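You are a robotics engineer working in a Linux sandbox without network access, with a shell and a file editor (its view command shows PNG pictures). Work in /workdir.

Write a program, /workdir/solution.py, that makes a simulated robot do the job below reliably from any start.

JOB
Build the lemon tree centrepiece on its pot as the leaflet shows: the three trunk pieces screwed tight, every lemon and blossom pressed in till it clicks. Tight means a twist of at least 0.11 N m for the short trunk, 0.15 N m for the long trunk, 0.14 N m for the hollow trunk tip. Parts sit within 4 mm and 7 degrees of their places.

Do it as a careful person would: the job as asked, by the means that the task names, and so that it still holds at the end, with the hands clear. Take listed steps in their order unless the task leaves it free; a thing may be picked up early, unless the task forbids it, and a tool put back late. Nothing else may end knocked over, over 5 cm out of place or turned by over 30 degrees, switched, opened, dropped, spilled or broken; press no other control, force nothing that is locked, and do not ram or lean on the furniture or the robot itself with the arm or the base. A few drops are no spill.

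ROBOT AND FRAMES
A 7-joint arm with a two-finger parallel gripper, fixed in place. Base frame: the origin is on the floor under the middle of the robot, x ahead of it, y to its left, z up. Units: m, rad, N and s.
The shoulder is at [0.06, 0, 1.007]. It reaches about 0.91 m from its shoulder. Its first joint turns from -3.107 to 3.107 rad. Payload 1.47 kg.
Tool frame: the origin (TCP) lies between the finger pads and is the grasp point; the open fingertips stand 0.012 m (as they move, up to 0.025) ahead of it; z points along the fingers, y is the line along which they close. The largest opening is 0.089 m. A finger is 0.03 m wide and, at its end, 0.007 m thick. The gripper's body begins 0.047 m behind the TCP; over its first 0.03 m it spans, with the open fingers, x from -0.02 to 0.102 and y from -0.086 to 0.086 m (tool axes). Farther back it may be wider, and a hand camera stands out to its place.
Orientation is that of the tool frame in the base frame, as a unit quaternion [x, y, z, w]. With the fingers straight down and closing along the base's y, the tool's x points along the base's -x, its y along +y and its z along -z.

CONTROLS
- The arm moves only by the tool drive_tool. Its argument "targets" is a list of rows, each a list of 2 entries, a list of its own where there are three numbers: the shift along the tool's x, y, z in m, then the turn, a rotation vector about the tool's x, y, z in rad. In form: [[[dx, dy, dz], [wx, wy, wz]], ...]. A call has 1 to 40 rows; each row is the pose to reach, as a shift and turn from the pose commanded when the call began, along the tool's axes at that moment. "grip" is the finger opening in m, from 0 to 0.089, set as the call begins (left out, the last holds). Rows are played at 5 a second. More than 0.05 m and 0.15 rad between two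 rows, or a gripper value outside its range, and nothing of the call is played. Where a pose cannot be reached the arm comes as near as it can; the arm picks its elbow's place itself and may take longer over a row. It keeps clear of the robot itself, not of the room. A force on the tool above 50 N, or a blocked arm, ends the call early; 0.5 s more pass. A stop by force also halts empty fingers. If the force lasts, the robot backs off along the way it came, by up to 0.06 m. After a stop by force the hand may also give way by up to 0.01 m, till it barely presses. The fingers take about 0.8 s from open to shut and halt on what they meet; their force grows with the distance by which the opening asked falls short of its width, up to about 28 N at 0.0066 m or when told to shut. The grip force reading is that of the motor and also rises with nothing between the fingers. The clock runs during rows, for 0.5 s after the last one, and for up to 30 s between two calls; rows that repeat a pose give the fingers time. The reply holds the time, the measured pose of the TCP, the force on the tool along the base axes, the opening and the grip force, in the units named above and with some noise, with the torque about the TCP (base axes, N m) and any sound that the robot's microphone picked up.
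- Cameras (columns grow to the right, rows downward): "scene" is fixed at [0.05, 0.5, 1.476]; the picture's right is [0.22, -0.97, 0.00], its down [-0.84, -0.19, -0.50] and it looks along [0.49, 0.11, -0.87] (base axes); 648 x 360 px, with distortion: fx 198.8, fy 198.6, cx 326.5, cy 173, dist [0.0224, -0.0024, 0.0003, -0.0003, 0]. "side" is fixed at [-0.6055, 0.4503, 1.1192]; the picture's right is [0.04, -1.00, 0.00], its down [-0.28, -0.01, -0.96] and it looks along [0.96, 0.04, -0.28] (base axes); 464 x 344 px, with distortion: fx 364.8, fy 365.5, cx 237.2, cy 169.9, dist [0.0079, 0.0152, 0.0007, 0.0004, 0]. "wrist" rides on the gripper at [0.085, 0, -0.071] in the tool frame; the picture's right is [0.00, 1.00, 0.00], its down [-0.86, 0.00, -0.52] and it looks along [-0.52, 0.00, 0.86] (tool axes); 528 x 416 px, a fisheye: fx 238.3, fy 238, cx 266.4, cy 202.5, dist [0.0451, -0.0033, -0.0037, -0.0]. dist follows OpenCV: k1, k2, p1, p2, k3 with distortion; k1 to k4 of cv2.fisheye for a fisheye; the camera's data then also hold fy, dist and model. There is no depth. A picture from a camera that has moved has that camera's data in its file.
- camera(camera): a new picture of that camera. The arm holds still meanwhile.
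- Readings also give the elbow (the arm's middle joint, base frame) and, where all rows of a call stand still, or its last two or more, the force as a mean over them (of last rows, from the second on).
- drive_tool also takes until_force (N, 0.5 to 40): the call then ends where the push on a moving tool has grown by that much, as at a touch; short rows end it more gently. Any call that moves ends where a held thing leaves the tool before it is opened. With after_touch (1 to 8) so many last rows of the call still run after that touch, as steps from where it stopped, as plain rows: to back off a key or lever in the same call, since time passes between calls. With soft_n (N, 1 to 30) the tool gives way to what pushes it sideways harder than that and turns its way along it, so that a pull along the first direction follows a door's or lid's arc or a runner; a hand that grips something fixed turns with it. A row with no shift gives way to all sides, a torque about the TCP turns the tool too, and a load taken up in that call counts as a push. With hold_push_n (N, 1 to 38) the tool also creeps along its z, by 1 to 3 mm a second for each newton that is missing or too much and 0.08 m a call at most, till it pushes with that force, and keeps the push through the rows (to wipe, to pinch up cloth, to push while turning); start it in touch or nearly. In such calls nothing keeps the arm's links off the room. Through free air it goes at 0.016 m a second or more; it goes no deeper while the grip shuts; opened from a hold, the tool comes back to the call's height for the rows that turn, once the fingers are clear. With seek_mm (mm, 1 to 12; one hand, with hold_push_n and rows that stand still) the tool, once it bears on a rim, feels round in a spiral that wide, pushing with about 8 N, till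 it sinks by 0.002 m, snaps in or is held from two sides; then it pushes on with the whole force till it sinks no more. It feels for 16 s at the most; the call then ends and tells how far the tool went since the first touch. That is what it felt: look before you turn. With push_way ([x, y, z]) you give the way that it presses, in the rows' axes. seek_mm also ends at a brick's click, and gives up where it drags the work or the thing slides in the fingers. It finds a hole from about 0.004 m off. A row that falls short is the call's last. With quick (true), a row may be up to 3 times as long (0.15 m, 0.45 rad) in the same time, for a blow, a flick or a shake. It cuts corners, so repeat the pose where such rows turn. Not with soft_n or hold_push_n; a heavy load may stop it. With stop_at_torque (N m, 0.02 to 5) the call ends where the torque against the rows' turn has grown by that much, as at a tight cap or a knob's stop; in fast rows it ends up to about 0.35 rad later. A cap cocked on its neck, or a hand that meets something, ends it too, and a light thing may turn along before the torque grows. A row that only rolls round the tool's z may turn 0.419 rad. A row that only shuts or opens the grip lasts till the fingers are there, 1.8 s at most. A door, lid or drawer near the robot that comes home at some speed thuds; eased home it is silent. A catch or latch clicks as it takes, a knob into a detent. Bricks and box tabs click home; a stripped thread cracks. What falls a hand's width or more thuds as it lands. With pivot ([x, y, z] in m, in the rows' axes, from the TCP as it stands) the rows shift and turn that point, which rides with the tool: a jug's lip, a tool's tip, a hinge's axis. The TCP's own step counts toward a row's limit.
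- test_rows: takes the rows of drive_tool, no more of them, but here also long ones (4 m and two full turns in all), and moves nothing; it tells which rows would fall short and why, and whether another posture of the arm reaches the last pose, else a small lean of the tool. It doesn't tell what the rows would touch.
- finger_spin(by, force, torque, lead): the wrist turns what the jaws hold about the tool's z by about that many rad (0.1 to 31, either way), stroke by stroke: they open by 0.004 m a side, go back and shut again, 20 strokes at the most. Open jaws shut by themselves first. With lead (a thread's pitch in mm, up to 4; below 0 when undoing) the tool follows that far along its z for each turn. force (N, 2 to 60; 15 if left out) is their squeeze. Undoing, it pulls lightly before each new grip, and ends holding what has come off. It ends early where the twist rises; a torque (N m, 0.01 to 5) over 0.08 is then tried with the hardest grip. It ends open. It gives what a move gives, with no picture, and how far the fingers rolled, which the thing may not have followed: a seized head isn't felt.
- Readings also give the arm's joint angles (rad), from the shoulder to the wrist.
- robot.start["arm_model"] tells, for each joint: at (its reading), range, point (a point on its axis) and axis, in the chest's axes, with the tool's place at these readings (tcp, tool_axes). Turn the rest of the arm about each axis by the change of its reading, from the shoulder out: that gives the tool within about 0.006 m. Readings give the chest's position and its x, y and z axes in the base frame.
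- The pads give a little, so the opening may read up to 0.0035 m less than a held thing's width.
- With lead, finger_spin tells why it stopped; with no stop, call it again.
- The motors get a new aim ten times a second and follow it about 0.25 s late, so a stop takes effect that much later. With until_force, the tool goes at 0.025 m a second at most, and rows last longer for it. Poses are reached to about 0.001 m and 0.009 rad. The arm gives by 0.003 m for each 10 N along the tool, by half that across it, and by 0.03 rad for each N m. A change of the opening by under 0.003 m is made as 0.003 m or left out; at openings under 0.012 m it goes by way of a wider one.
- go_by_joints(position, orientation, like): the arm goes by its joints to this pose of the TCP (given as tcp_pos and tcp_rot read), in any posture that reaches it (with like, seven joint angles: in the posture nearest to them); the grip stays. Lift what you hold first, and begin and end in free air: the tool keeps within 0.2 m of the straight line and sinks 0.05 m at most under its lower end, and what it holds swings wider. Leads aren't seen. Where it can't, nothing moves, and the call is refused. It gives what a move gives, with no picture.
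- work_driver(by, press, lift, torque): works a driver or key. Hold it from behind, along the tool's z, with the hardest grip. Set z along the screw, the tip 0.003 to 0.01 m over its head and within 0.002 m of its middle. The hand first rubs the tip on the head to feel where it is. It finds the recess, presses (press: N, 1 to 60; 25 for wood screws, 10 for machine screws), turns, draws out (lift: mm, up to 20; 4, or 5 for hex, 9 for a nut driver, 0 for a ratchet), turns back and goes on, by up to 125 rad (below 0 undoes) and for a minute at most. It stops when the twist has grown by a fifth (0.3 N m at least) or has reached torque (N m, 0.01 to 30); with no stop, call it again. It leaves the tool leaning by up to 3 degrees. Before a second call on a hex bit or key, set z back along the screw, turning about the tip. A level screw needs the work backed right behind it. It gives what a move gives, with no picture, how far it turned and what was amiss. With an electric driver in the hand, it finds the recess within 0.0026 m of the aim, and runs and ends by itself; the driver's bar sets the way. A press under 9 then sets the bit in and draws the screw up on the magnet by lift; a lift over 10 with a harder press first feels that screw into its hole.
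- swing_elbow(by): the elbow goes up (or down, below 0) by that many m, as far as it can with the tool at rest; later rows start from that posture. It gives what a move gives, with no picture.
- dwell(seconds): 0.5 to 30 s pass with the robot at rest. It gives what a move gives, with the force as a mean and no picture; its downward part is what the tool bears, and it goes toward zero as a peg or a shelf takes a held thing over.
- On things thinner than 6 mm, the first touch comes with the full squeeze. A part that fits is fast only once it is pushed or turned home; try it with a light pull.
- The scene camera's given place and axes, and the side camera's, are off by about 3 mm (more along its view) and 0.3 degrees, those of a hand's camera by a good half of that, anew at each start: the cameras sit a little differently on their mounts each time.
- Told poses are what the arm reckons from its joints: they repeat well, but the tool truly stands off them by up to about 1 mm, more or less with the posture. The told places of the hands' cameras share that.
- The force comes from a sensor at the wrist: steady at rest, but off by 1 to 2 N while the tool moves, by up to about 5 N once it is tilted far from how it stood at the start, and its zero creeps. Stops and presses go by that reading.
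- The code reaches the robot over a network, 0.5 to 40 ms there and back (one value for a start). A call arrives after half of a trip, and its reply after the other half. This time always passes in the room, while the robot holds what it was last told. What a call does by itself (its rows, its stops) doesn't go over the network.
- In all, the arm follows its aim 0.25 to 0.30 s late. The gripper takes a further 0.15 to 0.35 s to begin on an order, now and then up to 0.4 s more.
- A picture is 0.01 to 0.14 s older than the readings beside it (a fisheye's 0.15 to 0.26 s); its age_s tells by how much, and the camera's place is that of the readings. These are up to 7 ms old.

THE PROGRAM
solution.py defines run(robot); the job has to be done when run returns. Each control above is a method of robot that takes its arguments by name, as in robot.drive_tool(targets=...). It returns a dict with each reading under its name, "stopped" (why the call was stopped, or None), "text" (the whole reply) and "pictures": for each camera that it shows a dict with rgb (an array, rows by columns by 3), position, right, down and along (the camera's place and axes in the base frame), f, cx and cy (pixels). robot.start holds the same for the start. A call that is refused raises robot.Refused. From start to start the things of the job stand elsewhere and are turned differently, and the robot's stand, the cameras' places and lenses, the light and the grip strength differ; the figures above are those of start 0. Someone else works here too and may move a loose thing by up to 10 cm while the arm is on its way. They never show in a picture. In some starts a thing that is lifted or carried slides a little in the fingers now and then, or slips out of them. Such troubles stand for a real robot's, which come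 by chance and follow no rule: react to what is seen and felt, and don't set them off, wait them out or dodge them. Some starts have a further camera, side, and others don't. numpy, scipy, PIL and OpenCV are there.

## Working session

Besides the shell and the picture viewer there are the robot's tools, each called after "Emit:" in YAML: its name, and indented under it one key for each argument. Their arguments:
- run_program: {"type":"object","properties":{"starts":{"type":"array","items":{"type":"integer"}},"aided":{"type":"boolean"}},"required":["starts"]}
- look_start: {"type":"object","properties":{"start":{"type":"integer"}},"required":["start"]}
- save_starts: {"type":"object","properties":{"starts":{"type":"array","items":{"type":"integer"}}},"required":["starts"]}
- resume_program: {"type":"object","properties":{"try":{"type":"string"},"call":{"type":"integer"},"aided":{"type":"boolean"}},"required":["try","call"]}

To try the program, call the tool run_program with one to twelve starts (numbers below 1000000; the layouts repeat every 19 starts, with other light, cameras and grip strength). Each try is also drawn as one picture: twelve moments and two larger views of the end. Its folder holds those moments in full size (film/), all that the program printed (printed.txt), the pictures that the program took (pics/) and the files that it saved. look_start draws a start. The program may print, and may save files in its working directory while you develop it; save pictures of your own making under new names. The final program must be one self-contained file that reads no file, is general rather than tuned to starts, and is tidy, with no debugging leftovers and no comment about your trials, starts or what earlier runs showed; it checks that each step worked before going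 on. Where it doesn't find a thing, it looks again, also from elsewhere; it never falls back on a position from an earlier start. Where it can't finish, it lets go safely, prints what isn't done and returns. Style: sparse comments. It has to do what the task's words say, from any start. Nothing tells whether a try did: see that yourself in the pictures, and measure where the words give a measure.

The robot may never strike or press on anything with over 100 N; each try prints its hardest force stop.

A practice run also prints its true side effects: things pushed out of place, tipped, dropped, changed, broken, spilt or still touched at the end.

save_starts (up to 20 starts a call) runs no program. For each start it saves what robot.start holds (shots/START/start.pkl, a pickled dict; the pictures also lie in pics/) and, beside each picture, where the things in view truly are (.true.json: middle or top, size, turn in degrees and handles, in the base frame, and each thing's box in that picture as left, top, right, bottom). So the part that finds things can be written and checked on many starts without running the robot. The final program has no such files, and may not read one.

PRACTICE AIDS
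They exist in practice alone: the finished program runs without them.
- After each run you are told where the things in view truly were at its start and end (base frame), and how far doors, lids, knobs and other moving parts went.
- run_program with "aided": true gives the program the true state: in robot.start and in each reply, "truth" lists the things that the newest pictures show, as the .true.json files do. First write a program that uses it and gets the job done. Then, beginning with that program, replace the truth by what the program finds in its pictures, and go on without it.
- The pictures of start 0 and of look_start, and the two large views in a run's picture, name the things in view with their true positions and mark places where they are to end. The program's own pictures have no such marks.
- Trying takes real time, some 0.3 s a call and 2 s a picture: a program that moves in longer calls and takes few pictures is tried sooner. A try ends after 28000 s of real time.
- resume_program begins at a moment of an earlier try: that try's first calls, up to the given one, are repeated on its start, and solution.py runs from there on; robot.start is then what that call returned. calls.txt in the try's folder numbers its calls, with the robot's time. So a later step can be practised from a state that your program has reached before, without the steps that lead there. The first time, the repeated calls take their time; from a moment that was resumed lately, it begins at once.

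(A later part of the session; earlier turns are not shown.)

Emit:
run_program:
  starts: [103,104,105,106,107,108,109,110,111,112,113,114]

```text
start 103: the program ran to its end; ended at 3267 s after 1999 calls; force stops 0; side effects: none; picture: runs/031_start103/film.png
truly, at the start (base frame, m): large leaf wreath middle [0.746, 0.46, 0.755], turned -110.0 degrees; small leaf wreath middle [0.36, 0.622, 0.755], turned 142.0 degrees; short trunk middle [0.503, 0.351, 0.779], turned 166.0 degrees; long trunk middle [0.47, 0.312, 0.793], turned -16.0 degrees; hollow trunk tip middle [0.35, 0.185, 0.763], turned 76.0 degrees; lemon pick middle [0.134, 0.763, 0.777], turned -17.0 degrees; lemon pick middle [0.04, 0.526, 0.777], turned 56.0 degrees; lemon pick middle [0.209, 0.641, 0.777], turned -175.0 degrees; lemon pick middle [0.296, 0.473, 0.777], turned -44.0 degrees; lemon pick middle [0.141, 0.382, 0.777], turned -101.0 degrees; lemon pick middle [0.303, 0.738, 0.777], turned 1.0 degrees; lemon pick middle [0.343, 0.324, 0.777], turned 18.0 degrees; blossom pick middle [0.687, 0.002, 0.765], turned -83.0 degrees; blossom pick middle [0.431, 0.208, 0.765], turned 25.0 degrees; blossom pick middle [0.593, -0.009, 0.765], turned 67.0 degrees; blossom pick middle [0.423, 0.132, 0.765], turned 54.0 degrees
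truly, at the end (base frame, m): large leaf wreath middle [0.426, 0.441, 0.857], turned -141.0 degrees; small leaf wreath middle [0.36, 0.622, 0.755], turned 142.0 degrees; short trunk middle [0.427, 0.441, 0.849], turned 121.0 degrees; long trunk middle [0.427, 0.441, 0.925], turned 61.0 degrees; hollow trunk tip middle [0.35, 0.185, 0.763], turned 76.0 degrees; lemon pick middle [0.134, 0.763, 0.777], turned -17.0 degrees; lemon pick middle [0.387, 0.49, 0.881], turned -73.0 degrees; lemon pick middle [0.209, 0.641, 0.777], turned -175.0 degrees; lemon pick middle [0.475, 0.481, 0.881], turned 174.0 degrees; lemon pick middle [0.378, 0.402, 0.881], turned 27.0 degrees; lemon pick middle [0.303, 0.738, 0.777], turned 1.0 degrees; lemon pick middle [0.466, 0.392, 0.881], turned 86.0 degrees; blossom pick middle [0.723, 0.07, 0.765], turned 24.0 degrees; blossom pick middle [0.496, 0.434, 0.87], turned 63.0 degrees; blossom pick middle [0.434, 0.511, 0.87], turned 91.0 degrees; blossom pick middle [0.357, 0.449, 0.87], turned -58.0 degrees
Setback: the blossom is not where it was
Setback: the blossom is not where it was
Setback: the blossom is not where it was
Setback: the blossom is not where it was
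Setback: the blossom is not where it was
Setback: the blossom is not where it was
Setback: the blossom is not where it was
Setback: the blossom is not where it was
Setback: no blossom can be reached
Setback: the blossom is not where it was
Setback: the blossom is not where it was
Setback: the blossom is not where it was
Setback: the blossom is not where it was
Setback: the blossom is not where it was
Setback: the blossom is not where it was
Setback: the blossom is not where it was
Setback: no blossom can be reached
Setback: the blossom is not in the hand
Stopped: the blossom is not in the hand
Not done: lemon, lemon, lemon, blossom, small wreath, trunk tip, leafy lemon

start 104: the program ran to its end; ended at 1899 s after 1270 calls; force stops 0; side effects: none; picture: runs/031_start104/film.png
truly, at the start (base frame, m): large leaf wreath middle [0.697, 0.461, 0.755], turned 171.0 degrees; small leaf wreath middle [0.256, 0.665, 0.755], turned 149.0 degrees; short trunk middle [0.663, 0.03, 0.779], turned 57.0 degrees; long trunk middle [0.363, 0.209, 0.793], turned -62.0 degrees; hollow trunk tip middle [0.257, 0.218, 0.763], turned 11.0 degrees; lemon pick middle [-0.086, 0.695, 0.777], turned -29.0 degrees; lemon pick middle [-0.003, 0.507, 0.777], turned 15.0 degrees; lemon pick middle [0.187, 0.319, 0.777], turned 134.0 degrees; lemon pick middle [0.074, 0.424, 0.777], turned 23.0 degrees; lemon pick middle [0.045, 0.745, 0.777], turned 34.0 degrees; lemon pick middle [0.208, 0.418, 0.777], turned -2.0 degrees; lemon pick middle [0.385, 0.608, 0.777], turned 129.0 degrees; blossom pick middle [0.241, 0.283, 0.765], turned 130.0 degrees; blossom pick middle [0.536, 0.327, 0.765], turned 57.0 degrees; blossom pick middle [0.437, 0.358, 0.765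], turned -12.0 degrees; blossom pick middle [0.446, 0.274, 0.765], turned -125.0 degrees
truly, at the end (base frame, m): large leaf wreath middle [0.355, 0.442, 0.857], turned -142.0 degrees; small leaf wreath middle [0.356, 0.442, 0.947], turned -172.0 degrees; short trunk middle [0.356, 0.442, 0.849], turned 117.0 degrees; long trunk middle [0.356, 0.442, 0.925], turned -55.0 degrees; hollow trunk tip middle [0.356, 0.442, 0.985], turned 4.0 degrees; lemon pick middle [0.397, 0.426, 0.971], turned 128.0 degrees; lemon pick middle [0.405, 0.48, 0.881], turned -158.0 degrees; lemon pick middle [0.305, 0.403, 0.881], turned -173.0 degrees; lemon pick middle [0.394, 0.392, 0.881], turned 150.0 degrees; lemon pick middle [0.35, 0.486, 0.971], turned -138.0 degrees; lemon pick middle [0.317, 0.491, 0.881], turned -85.0 degrees; lemon pick middle [0.321, 0.415, 0.971], turned -178.0 degrees; blossom pick middle [0.346, 0.372, 0.87], turned -10.0 degrees; blossom pick middle [0.364, 0.511, 0.87], turned -160.0 degrees; blossom pick middle [0.425, 0.433, 0.87], turned 116.0 degrees; blossom pick middle [0.286, 0.451, 0.87], turned -71.0 degrees
The lemon tree is built.

start 105: the program ran to its end; ended at 2093 s after 1403 calls; force stops 0; side effects: none; picture: runs/031_start105/film.png
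truly, at the start (base frame, m): large leaf wreath middle [0.73, -0.257, 0.755], turned -113.0 degrees; small leaf wreath middle [0.606, 0.357, 0.755], turned -87.0 degrees; short trunk middle [0.565, -0.229, 0.779], turned 13.0 degrees; long trunk middle [0.471, -0.159, 0.793], turned -70.0 degrees; hollow trunk tip middle [0.373, 0.03, 0.763], turned -116.0 degrees; lemon pick middle [0.324, 0.518, 0.777], turned 51.0 degrees; lemon pick middle [0.608, 0.508, 0.777], turned 134.0 degrees; lemon pick middle [0.442, 0.096, 0.777], turned 124.0 degrees; lemon pick middle [0.648, 0.252, 0.777], turned -81.0 degrees; lemon pick middle [0.514, 0.583, 0.777], turned 41.0 degrees; lemon pick middle [0.415, 0.627, 0.777], turned -176.0 degrees; lemon pick middle [0.696, 0.062, 0.777], turned 24.0 degrees; blossom pick middle [0.615, -0.071, 0.765], turned -178.0 degrees; blossom pick middle [0.506, -0.107, 0.765], turned 30.0 degrees; blossom pick middle [0.368, -0.153, 0.765], turned 163.0 degrees; blossom pick middle [0.398, -0.341, 0.765], turned -26.0 degrees
truly, at the end (base frame, m): large leaf wreath middle [0.564, 0.11, 0.857], turned -81.0 degrees; small leaf wreath middle [0.564, 0.11, 0.947], turned -81.0 degrees; short trunk middle [0.564, 0.11, 0.849], turned 57.0 degrees; long trunk middle [0.564, 0.11, 0.925], turned -122.0 degrees; hollow trunk tip middle [0.564, 0.11, 0.985], turned -91.0 degrees; lemon pick middle [0.574, 0.048, 0.881], turned -167.0 degrees; lemon pick middle [0.58, 0.151, 0.971], turned -52.0 degrees; lemon pick middle [0.502, 0.1, 0.881], turned 118.0 degrees; lemon pick middle [0.626, 0.12, 0.881], turned -147.0 degrees; lemon pick middle [0.592, 0.076, 0.971], turned -56.0 degrees; lemon pick middle [0.521, 0.103, 0.971], turned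 28.0 degrees; lemon pick middle [0.554, 0.173, 0.881], turned 111.0 degrees; blossom pick middle [0.605, 0.167, 0.87], turned -34.0 degrees; blossom pick middle [0.507, 0.151, 0.87], turned 98.0 degrees; blossom pick middle [0.523, 0.053, 0.87], turned 51.0 degrees; blossom pick middle [0.621, 0.069, 0.87], turned 73.0 degrees
The lemon tree is built.

start 106: the program ran to its end; ended at 2754 s after 1767 calls; force stops 0; side effects: none; picture: runs/031_start106/film.png
truly, at the start (base frame, m): large leaf wreath middle [0.749, -0.273, 0.755], turned -171.0 degrees; small leaf wreath middle [0.653, 0.255, 0.755], turned 177.0 degrees; short trunk middle [0.391, 0.164, 0.779], turned -86.0 degrees; long trunk middle [0.431, -0.202, 0.793], turned -107.0 degrees; hollow trunk tip middle [0.427, 0.059, 0.763], turned -172.0 degrees; lemon pick middle [0.415, 0.354, 0.777], turned 138.0 degrees; lemon pick middle [0.665, 0.391, 0.777], turned -22.0 degrees; lemon pick middle [0.416, 0.271, 0.777], turned -79.0 degrees; lemon pick middle [0.468, 0.179, 0.783], turned -87.0 degrees; lemon pick middle [0.426, 0.492, 0.777], turned -3.0 degrees; lemon pick middle [0.475, -0.014, 0.777], turned 62.0 degrees; lemon pick middle [0.643, 0.138, 0.777], turned 85.0 degrees; blossom pick middle [0.57, -0.133, 0.765], turned -17.0 degrees; blossom pick middle [0.612, -0.215, 0.765], turned -36.0 degrees; blossom pick middle [0.458, -0.095, 0.765], turned -177.0 degrees; blossom pick middle [0.407, -0.048, 0.765], turned 80.0 degrees
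truly, at the end (base frame, m): large leaf wreath middle [0.615, 0.01, 0.857], turned -177.0 degrees; small leaf wreath middle [0.653, 0.255, 0.755], turned 177.0 degrees; short trunk middle [0.614, 0.01, 0.849], turned 124.0 degrees; long trunk middle [0.614, 0.01, 0.925], turned -102.0 degrees; hollow trunk tip middle [0.427, 0.059, 0.763], turned -172.0 degrees; lemon pick middle [0.678, 0.013, 0.881], turned 96.0 degrees; lemon pick middle [0.665, 0.391, 0.777], turned -22.0 degrees; lemon pick middle [0.618, -0.053, 0.881], turned 58.0 degrees; lemon pick middle [0.612, 0.073, 0.881], turned -55.0 degrees; lemon pick middle [0.426, 0.492, 0.777], turned -3.0 degrees; lemon pick middle [0.552, 0.008, 0.881], turned 48.0 degrees; lemon pick middle [0.643, 0.138, 0.777], turned 85.0 degrees; blossom pick middle [0.662, 0.062, 0.87], turned 30.0 degrees; blossom pick middle [0.67, -0.269, 0.765], turned 130.0 degrees; blossom pick middle [0.666, -0.037, 0.87], turned -69.0 degrees; blossom pick middle [0.563, 0.057, 0.87], turned 172.0 degrees
Setback: the blossom is not where it was
Setback: no blossom was found
Setback: no blossom was found
Setback: no blossom was found
Setback: no blossom was found
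Setback: no blossom was found
Setback: no blossom was found
Setback: no blossom was found
Setback: no blossom was found
Setback: no blossom was found
Setback: no blossom was found
Setback: no blossom was found
Setback: no blossom was found
Setback: no blossom was found
Setback: no blossom was found
Stopped: no blossom was found
Not done: lemon, lemon, lemon, blossom, small wreath, trunk tip, leafy lemon

start 107: the program ran to its end; ended at 1890 s after 1295 calls; force stops 0; side effects: none; picture: runs/031_start107/film.png
truly, at the start (base frame, m): large leaf wreath middle [0.702, -0.085, 0.755], turned -96.0 degrees; small leaf wreath middle [0.615, 0.382, 0.755], turned -31.0 degrees; short trunk middle [0.51, -0.217, 0.779], turned 165.0 degrees; long trunk middle [0.44, 0.078, 0.793], turned -91.0 degrees; hollow trunk tip middle [0.39, 0.04, 0.763], turned -57.0 degrees; lemon pick middle [0.642, 0.532, 0.777], turned 97.0 degrees; lemon pick middle [0.418, 0.161, 0.777], turned -79.0 degrees; lemon pick middle [0.424, 0.24, 0.777], turned 66.0 degrees; lemon pick middle [0.401, 0.334, 0.783], turned -90.0 degrees; lemon pick middle [0.367, 0.644, 0.777], turned -130.0 degrees; lemon pick middle [0.566, 0.518, 0.777], turned -176.0 degrees; lemon pick middle [0.477, 0.334, 0.783], turned -90.0 degrees; blossom pick middle [0.694, -0.232, 0.765], turned 61.0 degrees; blossom pick middle [0.386, -0.287, 0.765], turned 5.0 degrees; blossom pick middle [0.375, -0.015, 0.765], turned -102.0 degrees; blossom pick middle [0.347, 0.201, 0.765], turned -37.0 degrees
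truly, at the end (base frame, m): large leaf wreath middle [0.565, 0.16, 0.857], turned -98.0 degrees; small leaf wreath middle [0.564, 0.16, 0.947], turned -97.0 degrees; short trunk middle [0.564, 0.16, 0.849], turned -150.0 degrees; long trunk middle [0.564, 0.16, 0.925], turned 21.0 degrees; hollow trunk tip middle [0.564, 0.16, 0.985], turned -51.0 degrees; lemon pick middle [0.591, 0.196, 0.971], turned 105.0 degrees; lemon pick middle [0.502, 0.168, 0.881], turned -71.0 degrees; lemon pick middle [0.557, 0.098, 0.881], turned -92.0 degrees; lemon pick middle [0.573, 0.222, 0.881], turned -82.0 degrees; lemon pick middle [0.521, 0.166, 0.971], turned -138.0 degrees; lemon pick middle [0.581, 0.12, 0.971], turned -154.0 degrees; lemon pick middle [0.627, 0.152, 0.881], turned -127.0 degrees; blossom pick middle [0.62, 0.203, 0.87], turned 98.0 degrees; blossom pick middle [0.607, 0.105, 0.87], turned 102.0 degrees; blossom pick middle [0.509, 0.118, 0.87], turned -51.0 degrees; blossom pick middle [0.522, 0.216, 0.87], turned -44.0 degrees
The lemon tree is built.

start 108: the program ran to its end; ended at 1922 s after 1287 calls; force stops 0; side effects: none; picture: runs/031_start108/film.png
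truly, at the start (base frame, m): large leaf wreath middle [0.698, -0.199, 0.755], turned 178.0 degrees; small leaf wreath middle [0.576, 0.452, 0.755], turned 8.0 degrees; short trunk middle [0.367, -0.246, 0.779], turned -80.0 degrees; long trunk middle [0.466, 0.09, 0.793], turned -54.0 degrees; hollow trunk tip middle [0.609, 0.011, 0.763], turned 118.0 degrees; lemon pick middle [0.452, 0.327, 0.777], turned -16.0 degrees; lemon pick middle [0.351, 0.532, 0.783], turned -90.0 degrees; lemon pick middle [0.351, 0.458, 0.783], turned -90.0 degrees; lemon pick middle [0.345, 0.129, 0.777], turned 100.0 degrees; lemon pick middle [0.427, 0.532, 0.783], turned -90.0 degrees; lemon pick middle [0.335, 0.231, 0.777], turned 31.0 degrees; lemon pick middle [0.631, 0.641, 0.777], turned 109.0 degrees; blossom pick middle [0.466, -0.106, 0.765], turned -162.0 degrees; blossom pick middle [0.387, 0.003, 0.765], turned 160.0 degrees; blossom pick middle [0.476, -0.033, 0.765], turned 156.0 degrees; blossom pick middle [0.514, 0.041, 0.765], turned 178.0 degrees
truly, at the end (base frame, m): large leaf wreath middle [0.514, 0.21, 0.857], turned -95.0 degrees; small leaf wreath middle [0.514, 0.211, 0.947], turned 25.0 degrees; short trunk middle [0.514, 0.21, 0.849], turned -6.0 degrees; long trunk middle [0.514, 0.21, 0.925], turned 57.0 degrees; hollow trunk tip middle [0.514, 0.21, 0.985], turned 128.0 degrees; lemon pick middle [0.52, 0.273, 0.881], turned -67.0 degrees; lemon pick middle [0.47, 0.214, 0.971], turned 10.0 degrees; lemon pick middle [0.577, 0.205, 0.881], turned -20.0 degrees; lemon pick middle [0.451, 0.216, 0.881], turned 154.0 degrees; lemon pick middle [0.539, 0.246, 0.971], turned -95.0 degrees; lemon pick middle [0.508, 0.147, 0.881], turned -155.0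 degrees; lemon pick middle [0.532, 0.171, 0.971], turned 149.0 degrees; blossom pick middle [0.559, 0.157, 0.87], turned -1.0 degrees; blossom pick middle [0.46, 0.166, 0.87], turned -70.0 degrees; blossom pick middle [0.469, 0.264, 0.87], turned -149.0 degrees; blossom pick middle [0.568, 0.255, 0.87], turned -158.0 degrees
The lemon tree is built.

start 109: the program ran to its end; ended at 1837 s after 1256 calls; force stops 0; side effects: none; picture: runs/031_start109/film.png
truly, at the start (base frame, m): large leaf wreath middle [0.739, -0.051, 0.755], turned 132.0 degrees; small leaf wreath middle [0.573, 0.406, 0.755], turned -41.0 degrees; short trunk middle [0.345, 0.11, 0.779], turned 114.0 degrees; long trunk middle [0.464, -0.111, 0.793], turned -112.0 degrees; hollow trunk tip middle [0.339, -0.27, 0.763], turned 165.0 degrees; lemon pick middle [0.404, 0.723, 0.777], turned -81.0 degrees; lemon pick middle [0.362, 0.524, 0.783], turned -89.0 degrees; lemon pick middle [0.315, 0.38, 0.777], turned -68.0 degrees; lemon pick middle [0.338, 0.248, 0.777], turned 176.0 degrees; lemon pick middle [0.438, 0.525, 0.783], turned -89.0 degrees; lemon pick middle [0.605, 0.549, 0.777], turned 124.0 degrees; lemon pick middle [0.44, 0.377, 0.783], turned -89.0 degrees; blossom pick middle [0.576, 0.038, 0.765], turned 69.0 degrees; blossom pick middle [0.282, 0.142, 0.765], turned 112.0 degrees; blossom pick middle [0.425, 0.036, 0.765], turned 135.0 degrees; blossom pick middle [0.409, 0.139, 0.765], turned 101.0 degrees
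truly, at the end (base frame, m): large leaf wreath middle [0.513, 0.211, 0.857], turned 170.0 degrees; small leaf wreath middle [0.514, 0.21, 0.947], turned -100.0 degrees; short trunk middle [0.514, 0.21, 0.849], turned 130.0 degrees; long trunk middle [0.514, 0.21, 0.925], turned -91.0 degrees; hollow trunk tip middle [0.514, 0.21, 0.985], turned -140.0 degrees; lemon pick middle [0.543, 0.244, 0.971], turned 74.0 degrees; lemon pick middle [0.575, 0.2, 0.881], turned -142.0 degrees; lemon pick middle [0.503, 0.148, 0.881], turned -140.0 degrees; lemon pick middle [0.451, 0.221, 0.881], turned -151.0 degrees; lemon pick middle [0.471, 0.218, 0.971], turned -85.0 degrees; lemon pick middle [0.529, 0.169, 0.971], turned -172.0 degrees; lemon pick middle [0.524, 0.272, 0.881], turned -55.0 degrees; blossom pick middle [0.571, 0.251, 0.87], turned -165.0 degrees; blossom pick middle [0.456, 0.17, 0.87], turned 176.0 degrees; blossom pick middle [0.554, 0.153, 0.87], turned 4.0 degrees; blossom pick middle [0.473, 0.268, 0.87], turned -106.0 degrees
The lemon tree is built.

start 110: the program ran to its end; ended at 2498 s after 1678 calls; force stops 0; side effects: none; picture: runs/031_start110/film.png
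truly, at the start (base frame, m): large leaf wreath middle [0.75, 0.208, 0.755], turned 104.0 degrees; small leaf wreath middle [0.367, 0.519, 0.755], turned -42.0 degrees; short trunk middle [0.656, 0.078, 0.779], turned 121.0 degrees; long trunk middle [0.519, 0.036, 0.793], turned -45.0 degrees; hollow trunk tip middle [0.75, -0.024, 0.763], turned 89.0 degrees; lemon pick middle [0.104, 0.602, 0.777], turned -138.0 degrees; lemon pick middle [0.226, 0.541, 0.777], turned 56.0 degrees; lemon pick middle [0.399, 0.212, 0.777], turned 82.0 degrees; lemon pick middle [0.353, 0.142, 0.777], turned -85.0 degrees; lemon pick middle [0.326, 0.635, 0.777], turned 158.0 degrees; lemon pick middle [0.429, 0.39, 0.777], turned -128.0 degrees; lemon pick middle [0.324, 0.253, 0.777], turned -171.0 degrees; blossom pick middle [0.485, -0.006, 0.765], turned -26.0 degrees; blossom pick middle [0.79, -0.096, 0.765], turned 130.0 degrees; blossom pick middle [0.697, -0.122, 0.765], turned 134.0 degrees; blossom pick middle [0.541, 0.141, 0.765], turned -35.0 degrees
truly, at the end (base frame, m): large leaf wreath middle [0.498, 0.3, 0.857], turned 130.0 degrees; small leaf wreath middle [0.498, 0.3, 0.947], turned -50.0 degrees; short trunk middle [0.498, 0.3, 0.849], turned 151.0 degrees; long trunk middle [0.498, 0.3, 0.925], turned -82.0 degrees; hollow trunk tip middle [0.498, 0.3, 0.985], turned 100.0 degrees; lemon pick middle [0.49, 0.343, 0.971], turned -142.0 degrees; lemon pick middle [0.465, 0.271, 0.971], turned 21.0 degrees; lemon pick middle [0.538, 0.252, 0.881], turned 116.0 degrees; lemon pick middle [0.45, 0.259, 0.881], turned -88.0 degrees; lemon pick middle [0.54, 0.285, 0.971], turned -162.0 degrees; lemon pick middle [0.546, 0.34, 0.881], turned 152.0 degrees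; lemon pick middle [0.457, 0.348, 0.881], turned 152.0 degrees; blossom pick middle [0.492, 0.23, 0.87], turned 148.0 degrees; blossom pick middle [0.504, 0.37, 0.87], turned 4.0 degrees; blossom pick middle [0.568, 0.294, 0.87], turned -82.0 degrees; blossom pick middle [0.428, 0.306, 0.87], turned -5.0 degrees
Setback: the lemon is not where it was
Setback: the hand was stopped on its way
The lemon tree is built.

start 111: the program ran to its end; ended at 1793 s after 1203 calls; force stops 0; side effects: none; picture: runs/031_start111/film.png
truly, at the start (base frame, m): large leaf wreath middle [0.749, -0.122, 0.755], turned -5.0 degrees; small leaf wreath middle [0.658, 0.372, 0.755], turned 26.0 degrees; short trunk middle [0.662, 0.051, 0.779], turned -170.0 degrees; long trunk middle [0.565, -0.109, 0.793], turned -57.0 degrees; hollow trunk tip middle [0.579, 0.048, 0.763], turned 21.0 degrees; lemon pick middle [0.699, 0.547, 0.777], turned 126.0 degrees; lemon pick middle [0.405, 0.483, 0.777], turned -126.0 degrees; lemon pick middle [0.54, 0.674, 0.777], turned 71.0 degrees; lemon pick middle [0.485, 0.156, 0.777], turned 100.0 degrees; lemon pick middle [0.527, 0.482, 0.783], turned -90.0 degrees; lemon pick middle [0.448, 0.64, 0.777], turned 41.0 degrees; lemon pick middle [0.473, 0.03, 0.777], turned 58.0 degrees; blossom pick middle [0.484, -0.076, 0.765], turned -30.0 degrees; blossom pick middle [0.477, -0.32, 0.765], turned 167.0 degrees; blossom pick middle [0.511, -0.232, 0.765], turned -178.0 degrees; blossom pick middle [0.604, -0.016, 0.765], turned -93.0 degrees
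truly, at the end (base frame, m): large leaf wreath middle [0.614, 0.16, 0.857], turned 1.0 degrees; small leaf wreath middle [0.615, 0.16, 0.947], turned 32.0 degrees; short trunk middle [0.614, 0.16, 0.849], turned -125.0 degrees; long trunk middle [0.614, 0.16, 0.925], turned -46.0 degrees; hollow trunk tip middle [0.614, 0.16, 0.985], turned 85.0 degrees; lemon pick middle [0.637, 0.123, 0.971], turned 172.0 degrees; lemon pick middle [0.612, 0.223, 0.881], turned 115.0 degrees; lemon pick middle [0.571, 0.159, 0.971], turned 28.0 degrees; lemon pick middle [0.616, 0.097, 0.881], turned -125.0 degrees; lemon pick middle [0.677, 0.162, 0.881], turned -149.0 degrees; lemon pick middle [0.636, 0.199, 0.971], turned 42.0 degrees; lemon pick middle [0.551, 0.158, 0.881], turned -136.0 degrees; blossom pick middle [0.566, 0.109, 0.87], turned 1.0 degrees; blossom pick middle [0.665, 0.112, 0.87], turned 79.0 degrees; blossom pick middle [0.563, 0.208, 0.87], turned -117.0 degrees; blossom pick middle [0.662, 0.211, 0.87], turned -92.0 degrees
The lemon tree is built.

start 112: the program ran to its end; ended at 1877 s after 1224 calls; force stops 0; side effects: none; picture: runs/031_start112/film.png
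truly, at the start (base frame, m): large leaf wreath middle [0.406, -0.63, 0.755], turned 115.0 degrees; small leaf wreath middle [0.587, -0.233, 0.755], turned -149.0 degrees; short trunk middle [0.512, -0.36, 0.779], turned -125.0 degrees; long trunk middle [0.146, -0.314, 0.793], turned -113.0 degrees; hollow trunk tip middle [0.177, -0.408, 0.763], turned 153.0 degrees; lemon pick middle [0.57, 0.159, 0.777], turned 79.0 degrees; lemon pick middle [0.483, -0.014, 0.783], turned -135.0 degrees; lemon pick middle [0.43, -0.066, 0.783], turned -135.0 degrees; lemon pick middle [0.294, -0.146, 0.777], turned 28.0 degrees; lemon pick middle [0.713, 0.064, 0.777], turned -68.0 degrees; lemon pick middle [0.277, -0.252, 0.777], turned 90.0 degrees; lemon pick middle [0.728, -0.044, 0.777], turned 171.0 degrees; blossom pick middle [0.099, -0.559, 0.765], turned -149.0 degrees; blossom pick middle [-0.046, -0.609, 0.765], turned 78.0 degrees; blossom pick middle [0.239, -0.439, 0.765], turned -148.0 degrees; blossom pick middle [0.203, -0.755, 0.765], turned 127.0 degrees
truly, at the end (base frame, m): large leaf wreath middle [0.37, -0.356, 0.857], turned 126.0 degrees; small leaf wreath middle [0.37, -0.356, 0.947], turned -144.0 degrees; short trunk middle [0.37, -0.356, 0.849], turned -126.0 degrees; long trunk middle [0.37, -0.356, 0.925], turned -108.0 degrees; hollow trunk tip middle [0.37, -0.356, 0.985], turned 160.0 degrees; lemon pick middle [0.344, -0.32, 0.971], turned 9.0 degrees; lemon pick middle [0.407, -0.407, 0.881], turned 156.0 degrees; lemon pick middle [0.421, -0.319, 0.881], turned -115.0 degrees; lemon pick middle [0.332, -0.305, 0.881], turned 138.0 degrees; lemon pick middle [0.351, -0.396, 0.971], turned -137.0 degrees; lemon pick middle [0.319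, -0.393, 0.881], turned 169.0 degrees; lemon pick middle [0.413, -0.351, 0.971], turned 132.0 degrees; blossom pick middle [0.381, -0.287, 0.87], turned -68.0 degrees; blossom pick middle [0.359, -0.426, 0.87], turned -7.0 degrees; blossom pick middle [0.301, -0.346, 0.87], turned -67.0 degrees; blossom pick middle [0.439, -0.367, 0.87], turned -107.0 degrees
The lemon tree is built.

start 113: the program ran to its end; ended at 2253 s after 1537 calls; force stops 0; side effects: none; picture: runs/031_start113/film.png
truly, at the start (base frame, m): large leaf wreath middle [0.683, -0.253, 0.755], turned -93.0 degrees; small leaf wreath middle [0.64, 0.164, 0.755], turned 3.0 degrees; short trunk middle [0.514, -0.135, 0.779], turned 114.0 degrees; long trunk middle [0.495, -0.299, 0.793], turned -95.0 degrees; hollow trunk tip middle [0.674, -0.03, 0.763], turned -130.0 degrees; lemon pick middle [0.581, 0.375, 0.777], turned -109.0 degrees; lemon pick middle [0.443, 0.006, 0.777], turned 89.0 degrees; lemon pick middle [0.447, -0.063, 0.777], turned 84.0 degrees; lemon pick middle [0.458, 0.508, 0.777], turned -168.0 degrees; lemon pick middle [0.345, 0.392, 0.777], turned 66.0 degrees; lemon pick middle [0.561, 0.293, 0.777], turned -146.0 degrees; lemon pick middle [0.434, 0.082, 0.777], turned 36.0 degrees; blossom pick middle [0.442, -0.137, 0.765], turned 100.0 degrees; blossom pick middle [0.471, -0.227, 0.765], turned -162.0 degrees; blossom pick middle [0.353, -0.206, 0.765], turned -120.0 degrees; blossom pick middle [0.454, -0.352, 0.765], turned 82.0 degrees
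truly, at the end (base frame, m): large leaf wreath middle [0.563, 0.01, 0.857], turned -91.0 degrees; small leaf wreath middle [0.563, 0.01, 0.947], turned -91.0 degrees; short trunk middle [0.563, 0.01, 0.849], turned 129.0 degrees; long trunk middle [0.563, 0.01, 0.925], turned -12.0 degrees; hollow trunk tip middle [0.563, 0.01, 0.985], turned -135.0 degrees; lemon pick middle [0.519, 0.01, 0.971], turned -125.0 degrees; lemon pick middle [0.586, 0.048, 0.971], turned 13.0 degrees; lemon pick middle [0.562, -0.052, 0.881], turned 143.0 degrees; lemon pick middle [0.585, -0.028, 0.971], turned 12.0 degrees; lemon pick middle [0.564, 0.074, 0.881], turned 125.0 degrees; lemon pick middle [0.626, 0.01, 0.881], turned -176.0 degrees; lemon pick middle [0.501, 0.011, 0.881], turned 20.0 degrees; blossom pick middle [0.513, -0.038, 0.87], turned 99.0 degrees; blossom pick middle [0.612, -0.04, 0.87], turned -102.0 degrees; blossom pick middle [0.515, 0.061, 0.87], turned -66.0 degrees; blossom pick middle [0.614, 0.059, 0.87], turned 17.0 degrees
Setback: the hand was stopped on its way
Setback: the hand was stopped on its way
The lemon tree is built.

start 114: the program ran to its end; ended at 1926 s after 1305 calls; force stops 0; side effects: none; picture: runs/031_start114/film.png
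truly, at the start (base frame, m): large leaf wreath middle [0.725, 0.355, 0.755], turned -44.0 degrees; small leaf wreath middle [0.334, 0.649, 0.755], turned -46.0 degrees; short trunk middle [0.449, 0.184, 0.779], turned -113.0 degrees; long trunk middle [0.576, 0.196, 0.793], turned -13.0 degrees; hollow trunk tip middle [0.461, 0.321, 0.763], turned -104.0 degrees; lemon pick middle [-0.058, 0.662, 0.777], turned 11.0 degrees; lemon pick middle [0.283, 0.406, 0.777], turned 11.0 degrees; lemon pick middle [0.38, 0.249, 0.777], turned -167.0 degrees; lemon pick middle [0.105, 0.457, 0.777], turned -120.0 degrees; lemon pick middle [0.138, 0.607, 0.783], turned -45.0 degrees; lemon pick middle [0.227, 0.596, 0.777], turned 83.0 degrees; lemon pick middle [0.243, 0.503, 0.783], turned -45.0 degrees; blossom pick middle [0.567, 0.27, 0.765], turned -9.0 degrees; blossom pick middle [0.61, 0.018, 0.765], turned -128.0 degrees; blossom pick middle [0.613, 0.53, 0.765], turned -9.0 degrees; blossom pick middle [0.5, 0.144, 0.765], turned -17.0 degrees
truly, at the end (base frame, m): large leaf wreath middle [0.427, 0.442, 0.857], turned -46.0 degrees; small leaf wreath middle [0.427, 0.442, 0.947], turned -46.0 degrees; short trunk middle [0.427, 0.441, 0.849], turned -69.0 degrees; long trunk middle [0.427, 0.441, 0.925], turned -65.0 degrees; hollow trunk tip middle [0.427, 0.441, 0.985], turned -63.0 degrees; lemon pick middle [0.417, 0.485, 0.971], turned -5.0 degrees; lemon pick middle [0.383, 0.487, 0.881], turned -66.0 degrees; lemon pick middle [0.381, 0.398, 0.881], turned 12.0 degrees; lemon pick middle [0.47, 0.396, 0.881], turned 178.0 degrees; lemon pick middle [0.395, 0.412, 0.971], turned -88.0 degrees; lemon pick middle [0.469, 0.43, 0.971], turned 37.0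 degrees; lemon pick middle [0.472, 0.485, 0.881], turned -61.0 degrees; blossom pick middle [0.497, 0.44, 0.87], turned -130.0 degrees; blossom pick middle [0.357, 0.443, 0.87], turned -174.0 degrees; blossom pick middle [0.428, 0.511, 0.87], turned -85.0 degrees; blossom pick middle [0.425, 0.372, 0.87], turned 27.0 degrees
Setback: the small wreath is not where it was
The lemon tree is built.
```

```bash
cd /workdir; ls runs/031_start103 runs/031_start106 | head -30; ls runs/031_start103/pics | wc -l; ls runs/031_start103/pics | tail -4; head -5 runs/031_start103/calls.txt | cut -c1-250; cat $(ls runs/031_start103/pics/*wrist.json | tail -1); cat ev.py
```

```text
runs/031_start103:
calls.txt
film
film.png
pics
printed.txt
solution.py

runs/031_start106:
calls.txt
film
film.png
pics
printed.txt
solution.py
772
971_wrist.json
971_wrist.png
975_wrist.json
975_wrist.png
1 3.0 s go_by_joints
2 4.3 s dwell
3 4.3 s camera
4 5.9 s go_by_joints
5 7.2 s dwell
{"position": [0.5056, 0.5394, 0.9636], "right": [0.9948, -0.1013, 0.0005], "down": [-0.0677, -0.6619, 0.7465], "along": [-0.0754, -0.7427, -0.6654], "f": 238.3, "cx": 266.4, "cy": 202.5, "fy": 238.0, "dist": [0.0451, -0.0033, -0.0037, -0.0], "model": "fisheye", "age_s": 0.202}"""Checks identify() on the surveys of earlier runs against the truth."""
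import sys,re,time,builtins
import dv
from dv import *
G=dv.__dict__; G['note']=lambda *a:None; builtins.mm=lambda v:np.round(np.asarray(v)*1e3,1)
NAME={LEMON:'lemon pick',LEAFY_LEMON:'lemon pick',BLOSSOM:'blossom pick',SHORT_TRUNK:'short trunk',LONG_TRUNK:'long trunk',TRUNK_TIP:'hollow trunk tip',LARGE_WREATH:'large leaf wreath',SMALL_WREATH:'small leaf wreath'}
KIND={v:k for k,v in NAME.items() if k is not LEAFY_LEMON}
MID={LEMON:.037,LEAFY_LEMON:.037,BLOSSOM:.0255,SHORT_TRUNK:.039,LONG_TRUNK:.053,TRUNK_TIP:.023,LARGE_WREATH:.015,SMALL_WREATH:.015}
def surveys(d):
    return [int(n) for n in re.findall(r'#(\d+) tree',open(d+'/log.txt').read())]
def scene(d,n):
    meta=pickle.load(open(d+'/meta.pkl','rb')); ns=surveys(d); prev=max([m for m in ns if m<n],default=0)
    ms=[]
    for m in reversed([m for m in meta if prev<m[0]<=n]):
        if m[1][2]<1.04 or len(ms)==(9 if prev==0 else 13): break
        ms.append(m[0])
    V=list(loadrun(d,(min(ms),n)).values())
    pot=np.array(re.search(r'mount .*\] \[(.*)\]',open(d+'/log.txt').read()).group(1).split(),float)
    T={}
    for v in V:
        for t in v.truth or []:
            if t['centre'][2]>.7: T[t['name'],tuple(np.round(t['centre'],2))]=t
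    T=[t for i,t in enumerate(T.values()) if all(np.linalg.norm(np.subtract(t['centre'],u['centre']))>.008 for u in list(T.values())[:i])]
    built=[Part(POT,pot)]; loose=[]
    for t in T:
        k=KIND[t['name']]; c=np.array(t['centre'])
        if apart(c,pot)<.08 and c[2]>.82 and t['tilt']<10: built.append(Part(k,c-MID[k]*UP,rot(np.radians(t['yaw'])*UP)))
        else: loose.append(t)
    return V,built,loose
def nearest(p,T):
    c=p.at(MID[p.kind]); U=[t for t in T if t['name']==NAME[p.kind]]
    if not U: return None,1
    t=min(U,key=lambda t:np.linalg.norm(c-t['centre'])); return t,np.linalg.norm(c-t['centre'])
def chart_of(V,built):
    ch=Chart([v.past(built) for v in V],built[0].base,.72,.003); return ch,ch.within(ch.table_top())&~ch.within(leaflet_points(*Chart(V,built[0].base,.7,.005).leaflet(heading(built[0].base))))
def check(d,n):
    V,built,T=scene(d,n); t0=time.time(); ch,area=chart_of(V,built); wanted=list(KIT)
    for p in built[1:]: wanted.remove(p.kind)
    F=identify(ch,area,wanted); out=[]; used=[]
    for p in F:
        t,e=nearest(p,T); tilt=np.degrees(between(p.axis,UP)); ok=e<.009 and abs(tilt-t['tilt'])<25
        if ok: used.append(t)
        if p.kind is LEAFY_LEMON: 
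            if ok: out.append('LEAFY?')
        elif not ok: out.append('FALSE %s %s %.2f e%.0f'%(p.kind.name,'up' if p.upright else 'ly',p.match,e*1e3))
        elif not p.upright: out.append('%s~%.2f/%.0f'%(p.kind.name[:7],p.match,e*1e3))
    out+=['MISS %s t%d %s'%(t['name'],t['tilt'],t['centre']) for t in T if t not in used]
    if not any(p.kind is LEAFY_LEMON for p in F) and LEAFY_LEMON in wanted: out.append('MISS leafy')
    print(os.path.basename(d),n,len(V),'%.0fs'%(time.time()-t0),'; '.join(out),flush=True)
if __name__=='__main__':
    for a in sys.argv[1:]:
        pat,_,which=a.partition(':')
        for d in sorted(glob.glob('/workdir/runs/'+pat+'*')):
            ns=surveys(d)
            for n in ([ns[int(i)] for i in which.split(',') if int(i)<len(ns)] if which else ns): check(d,n)
```

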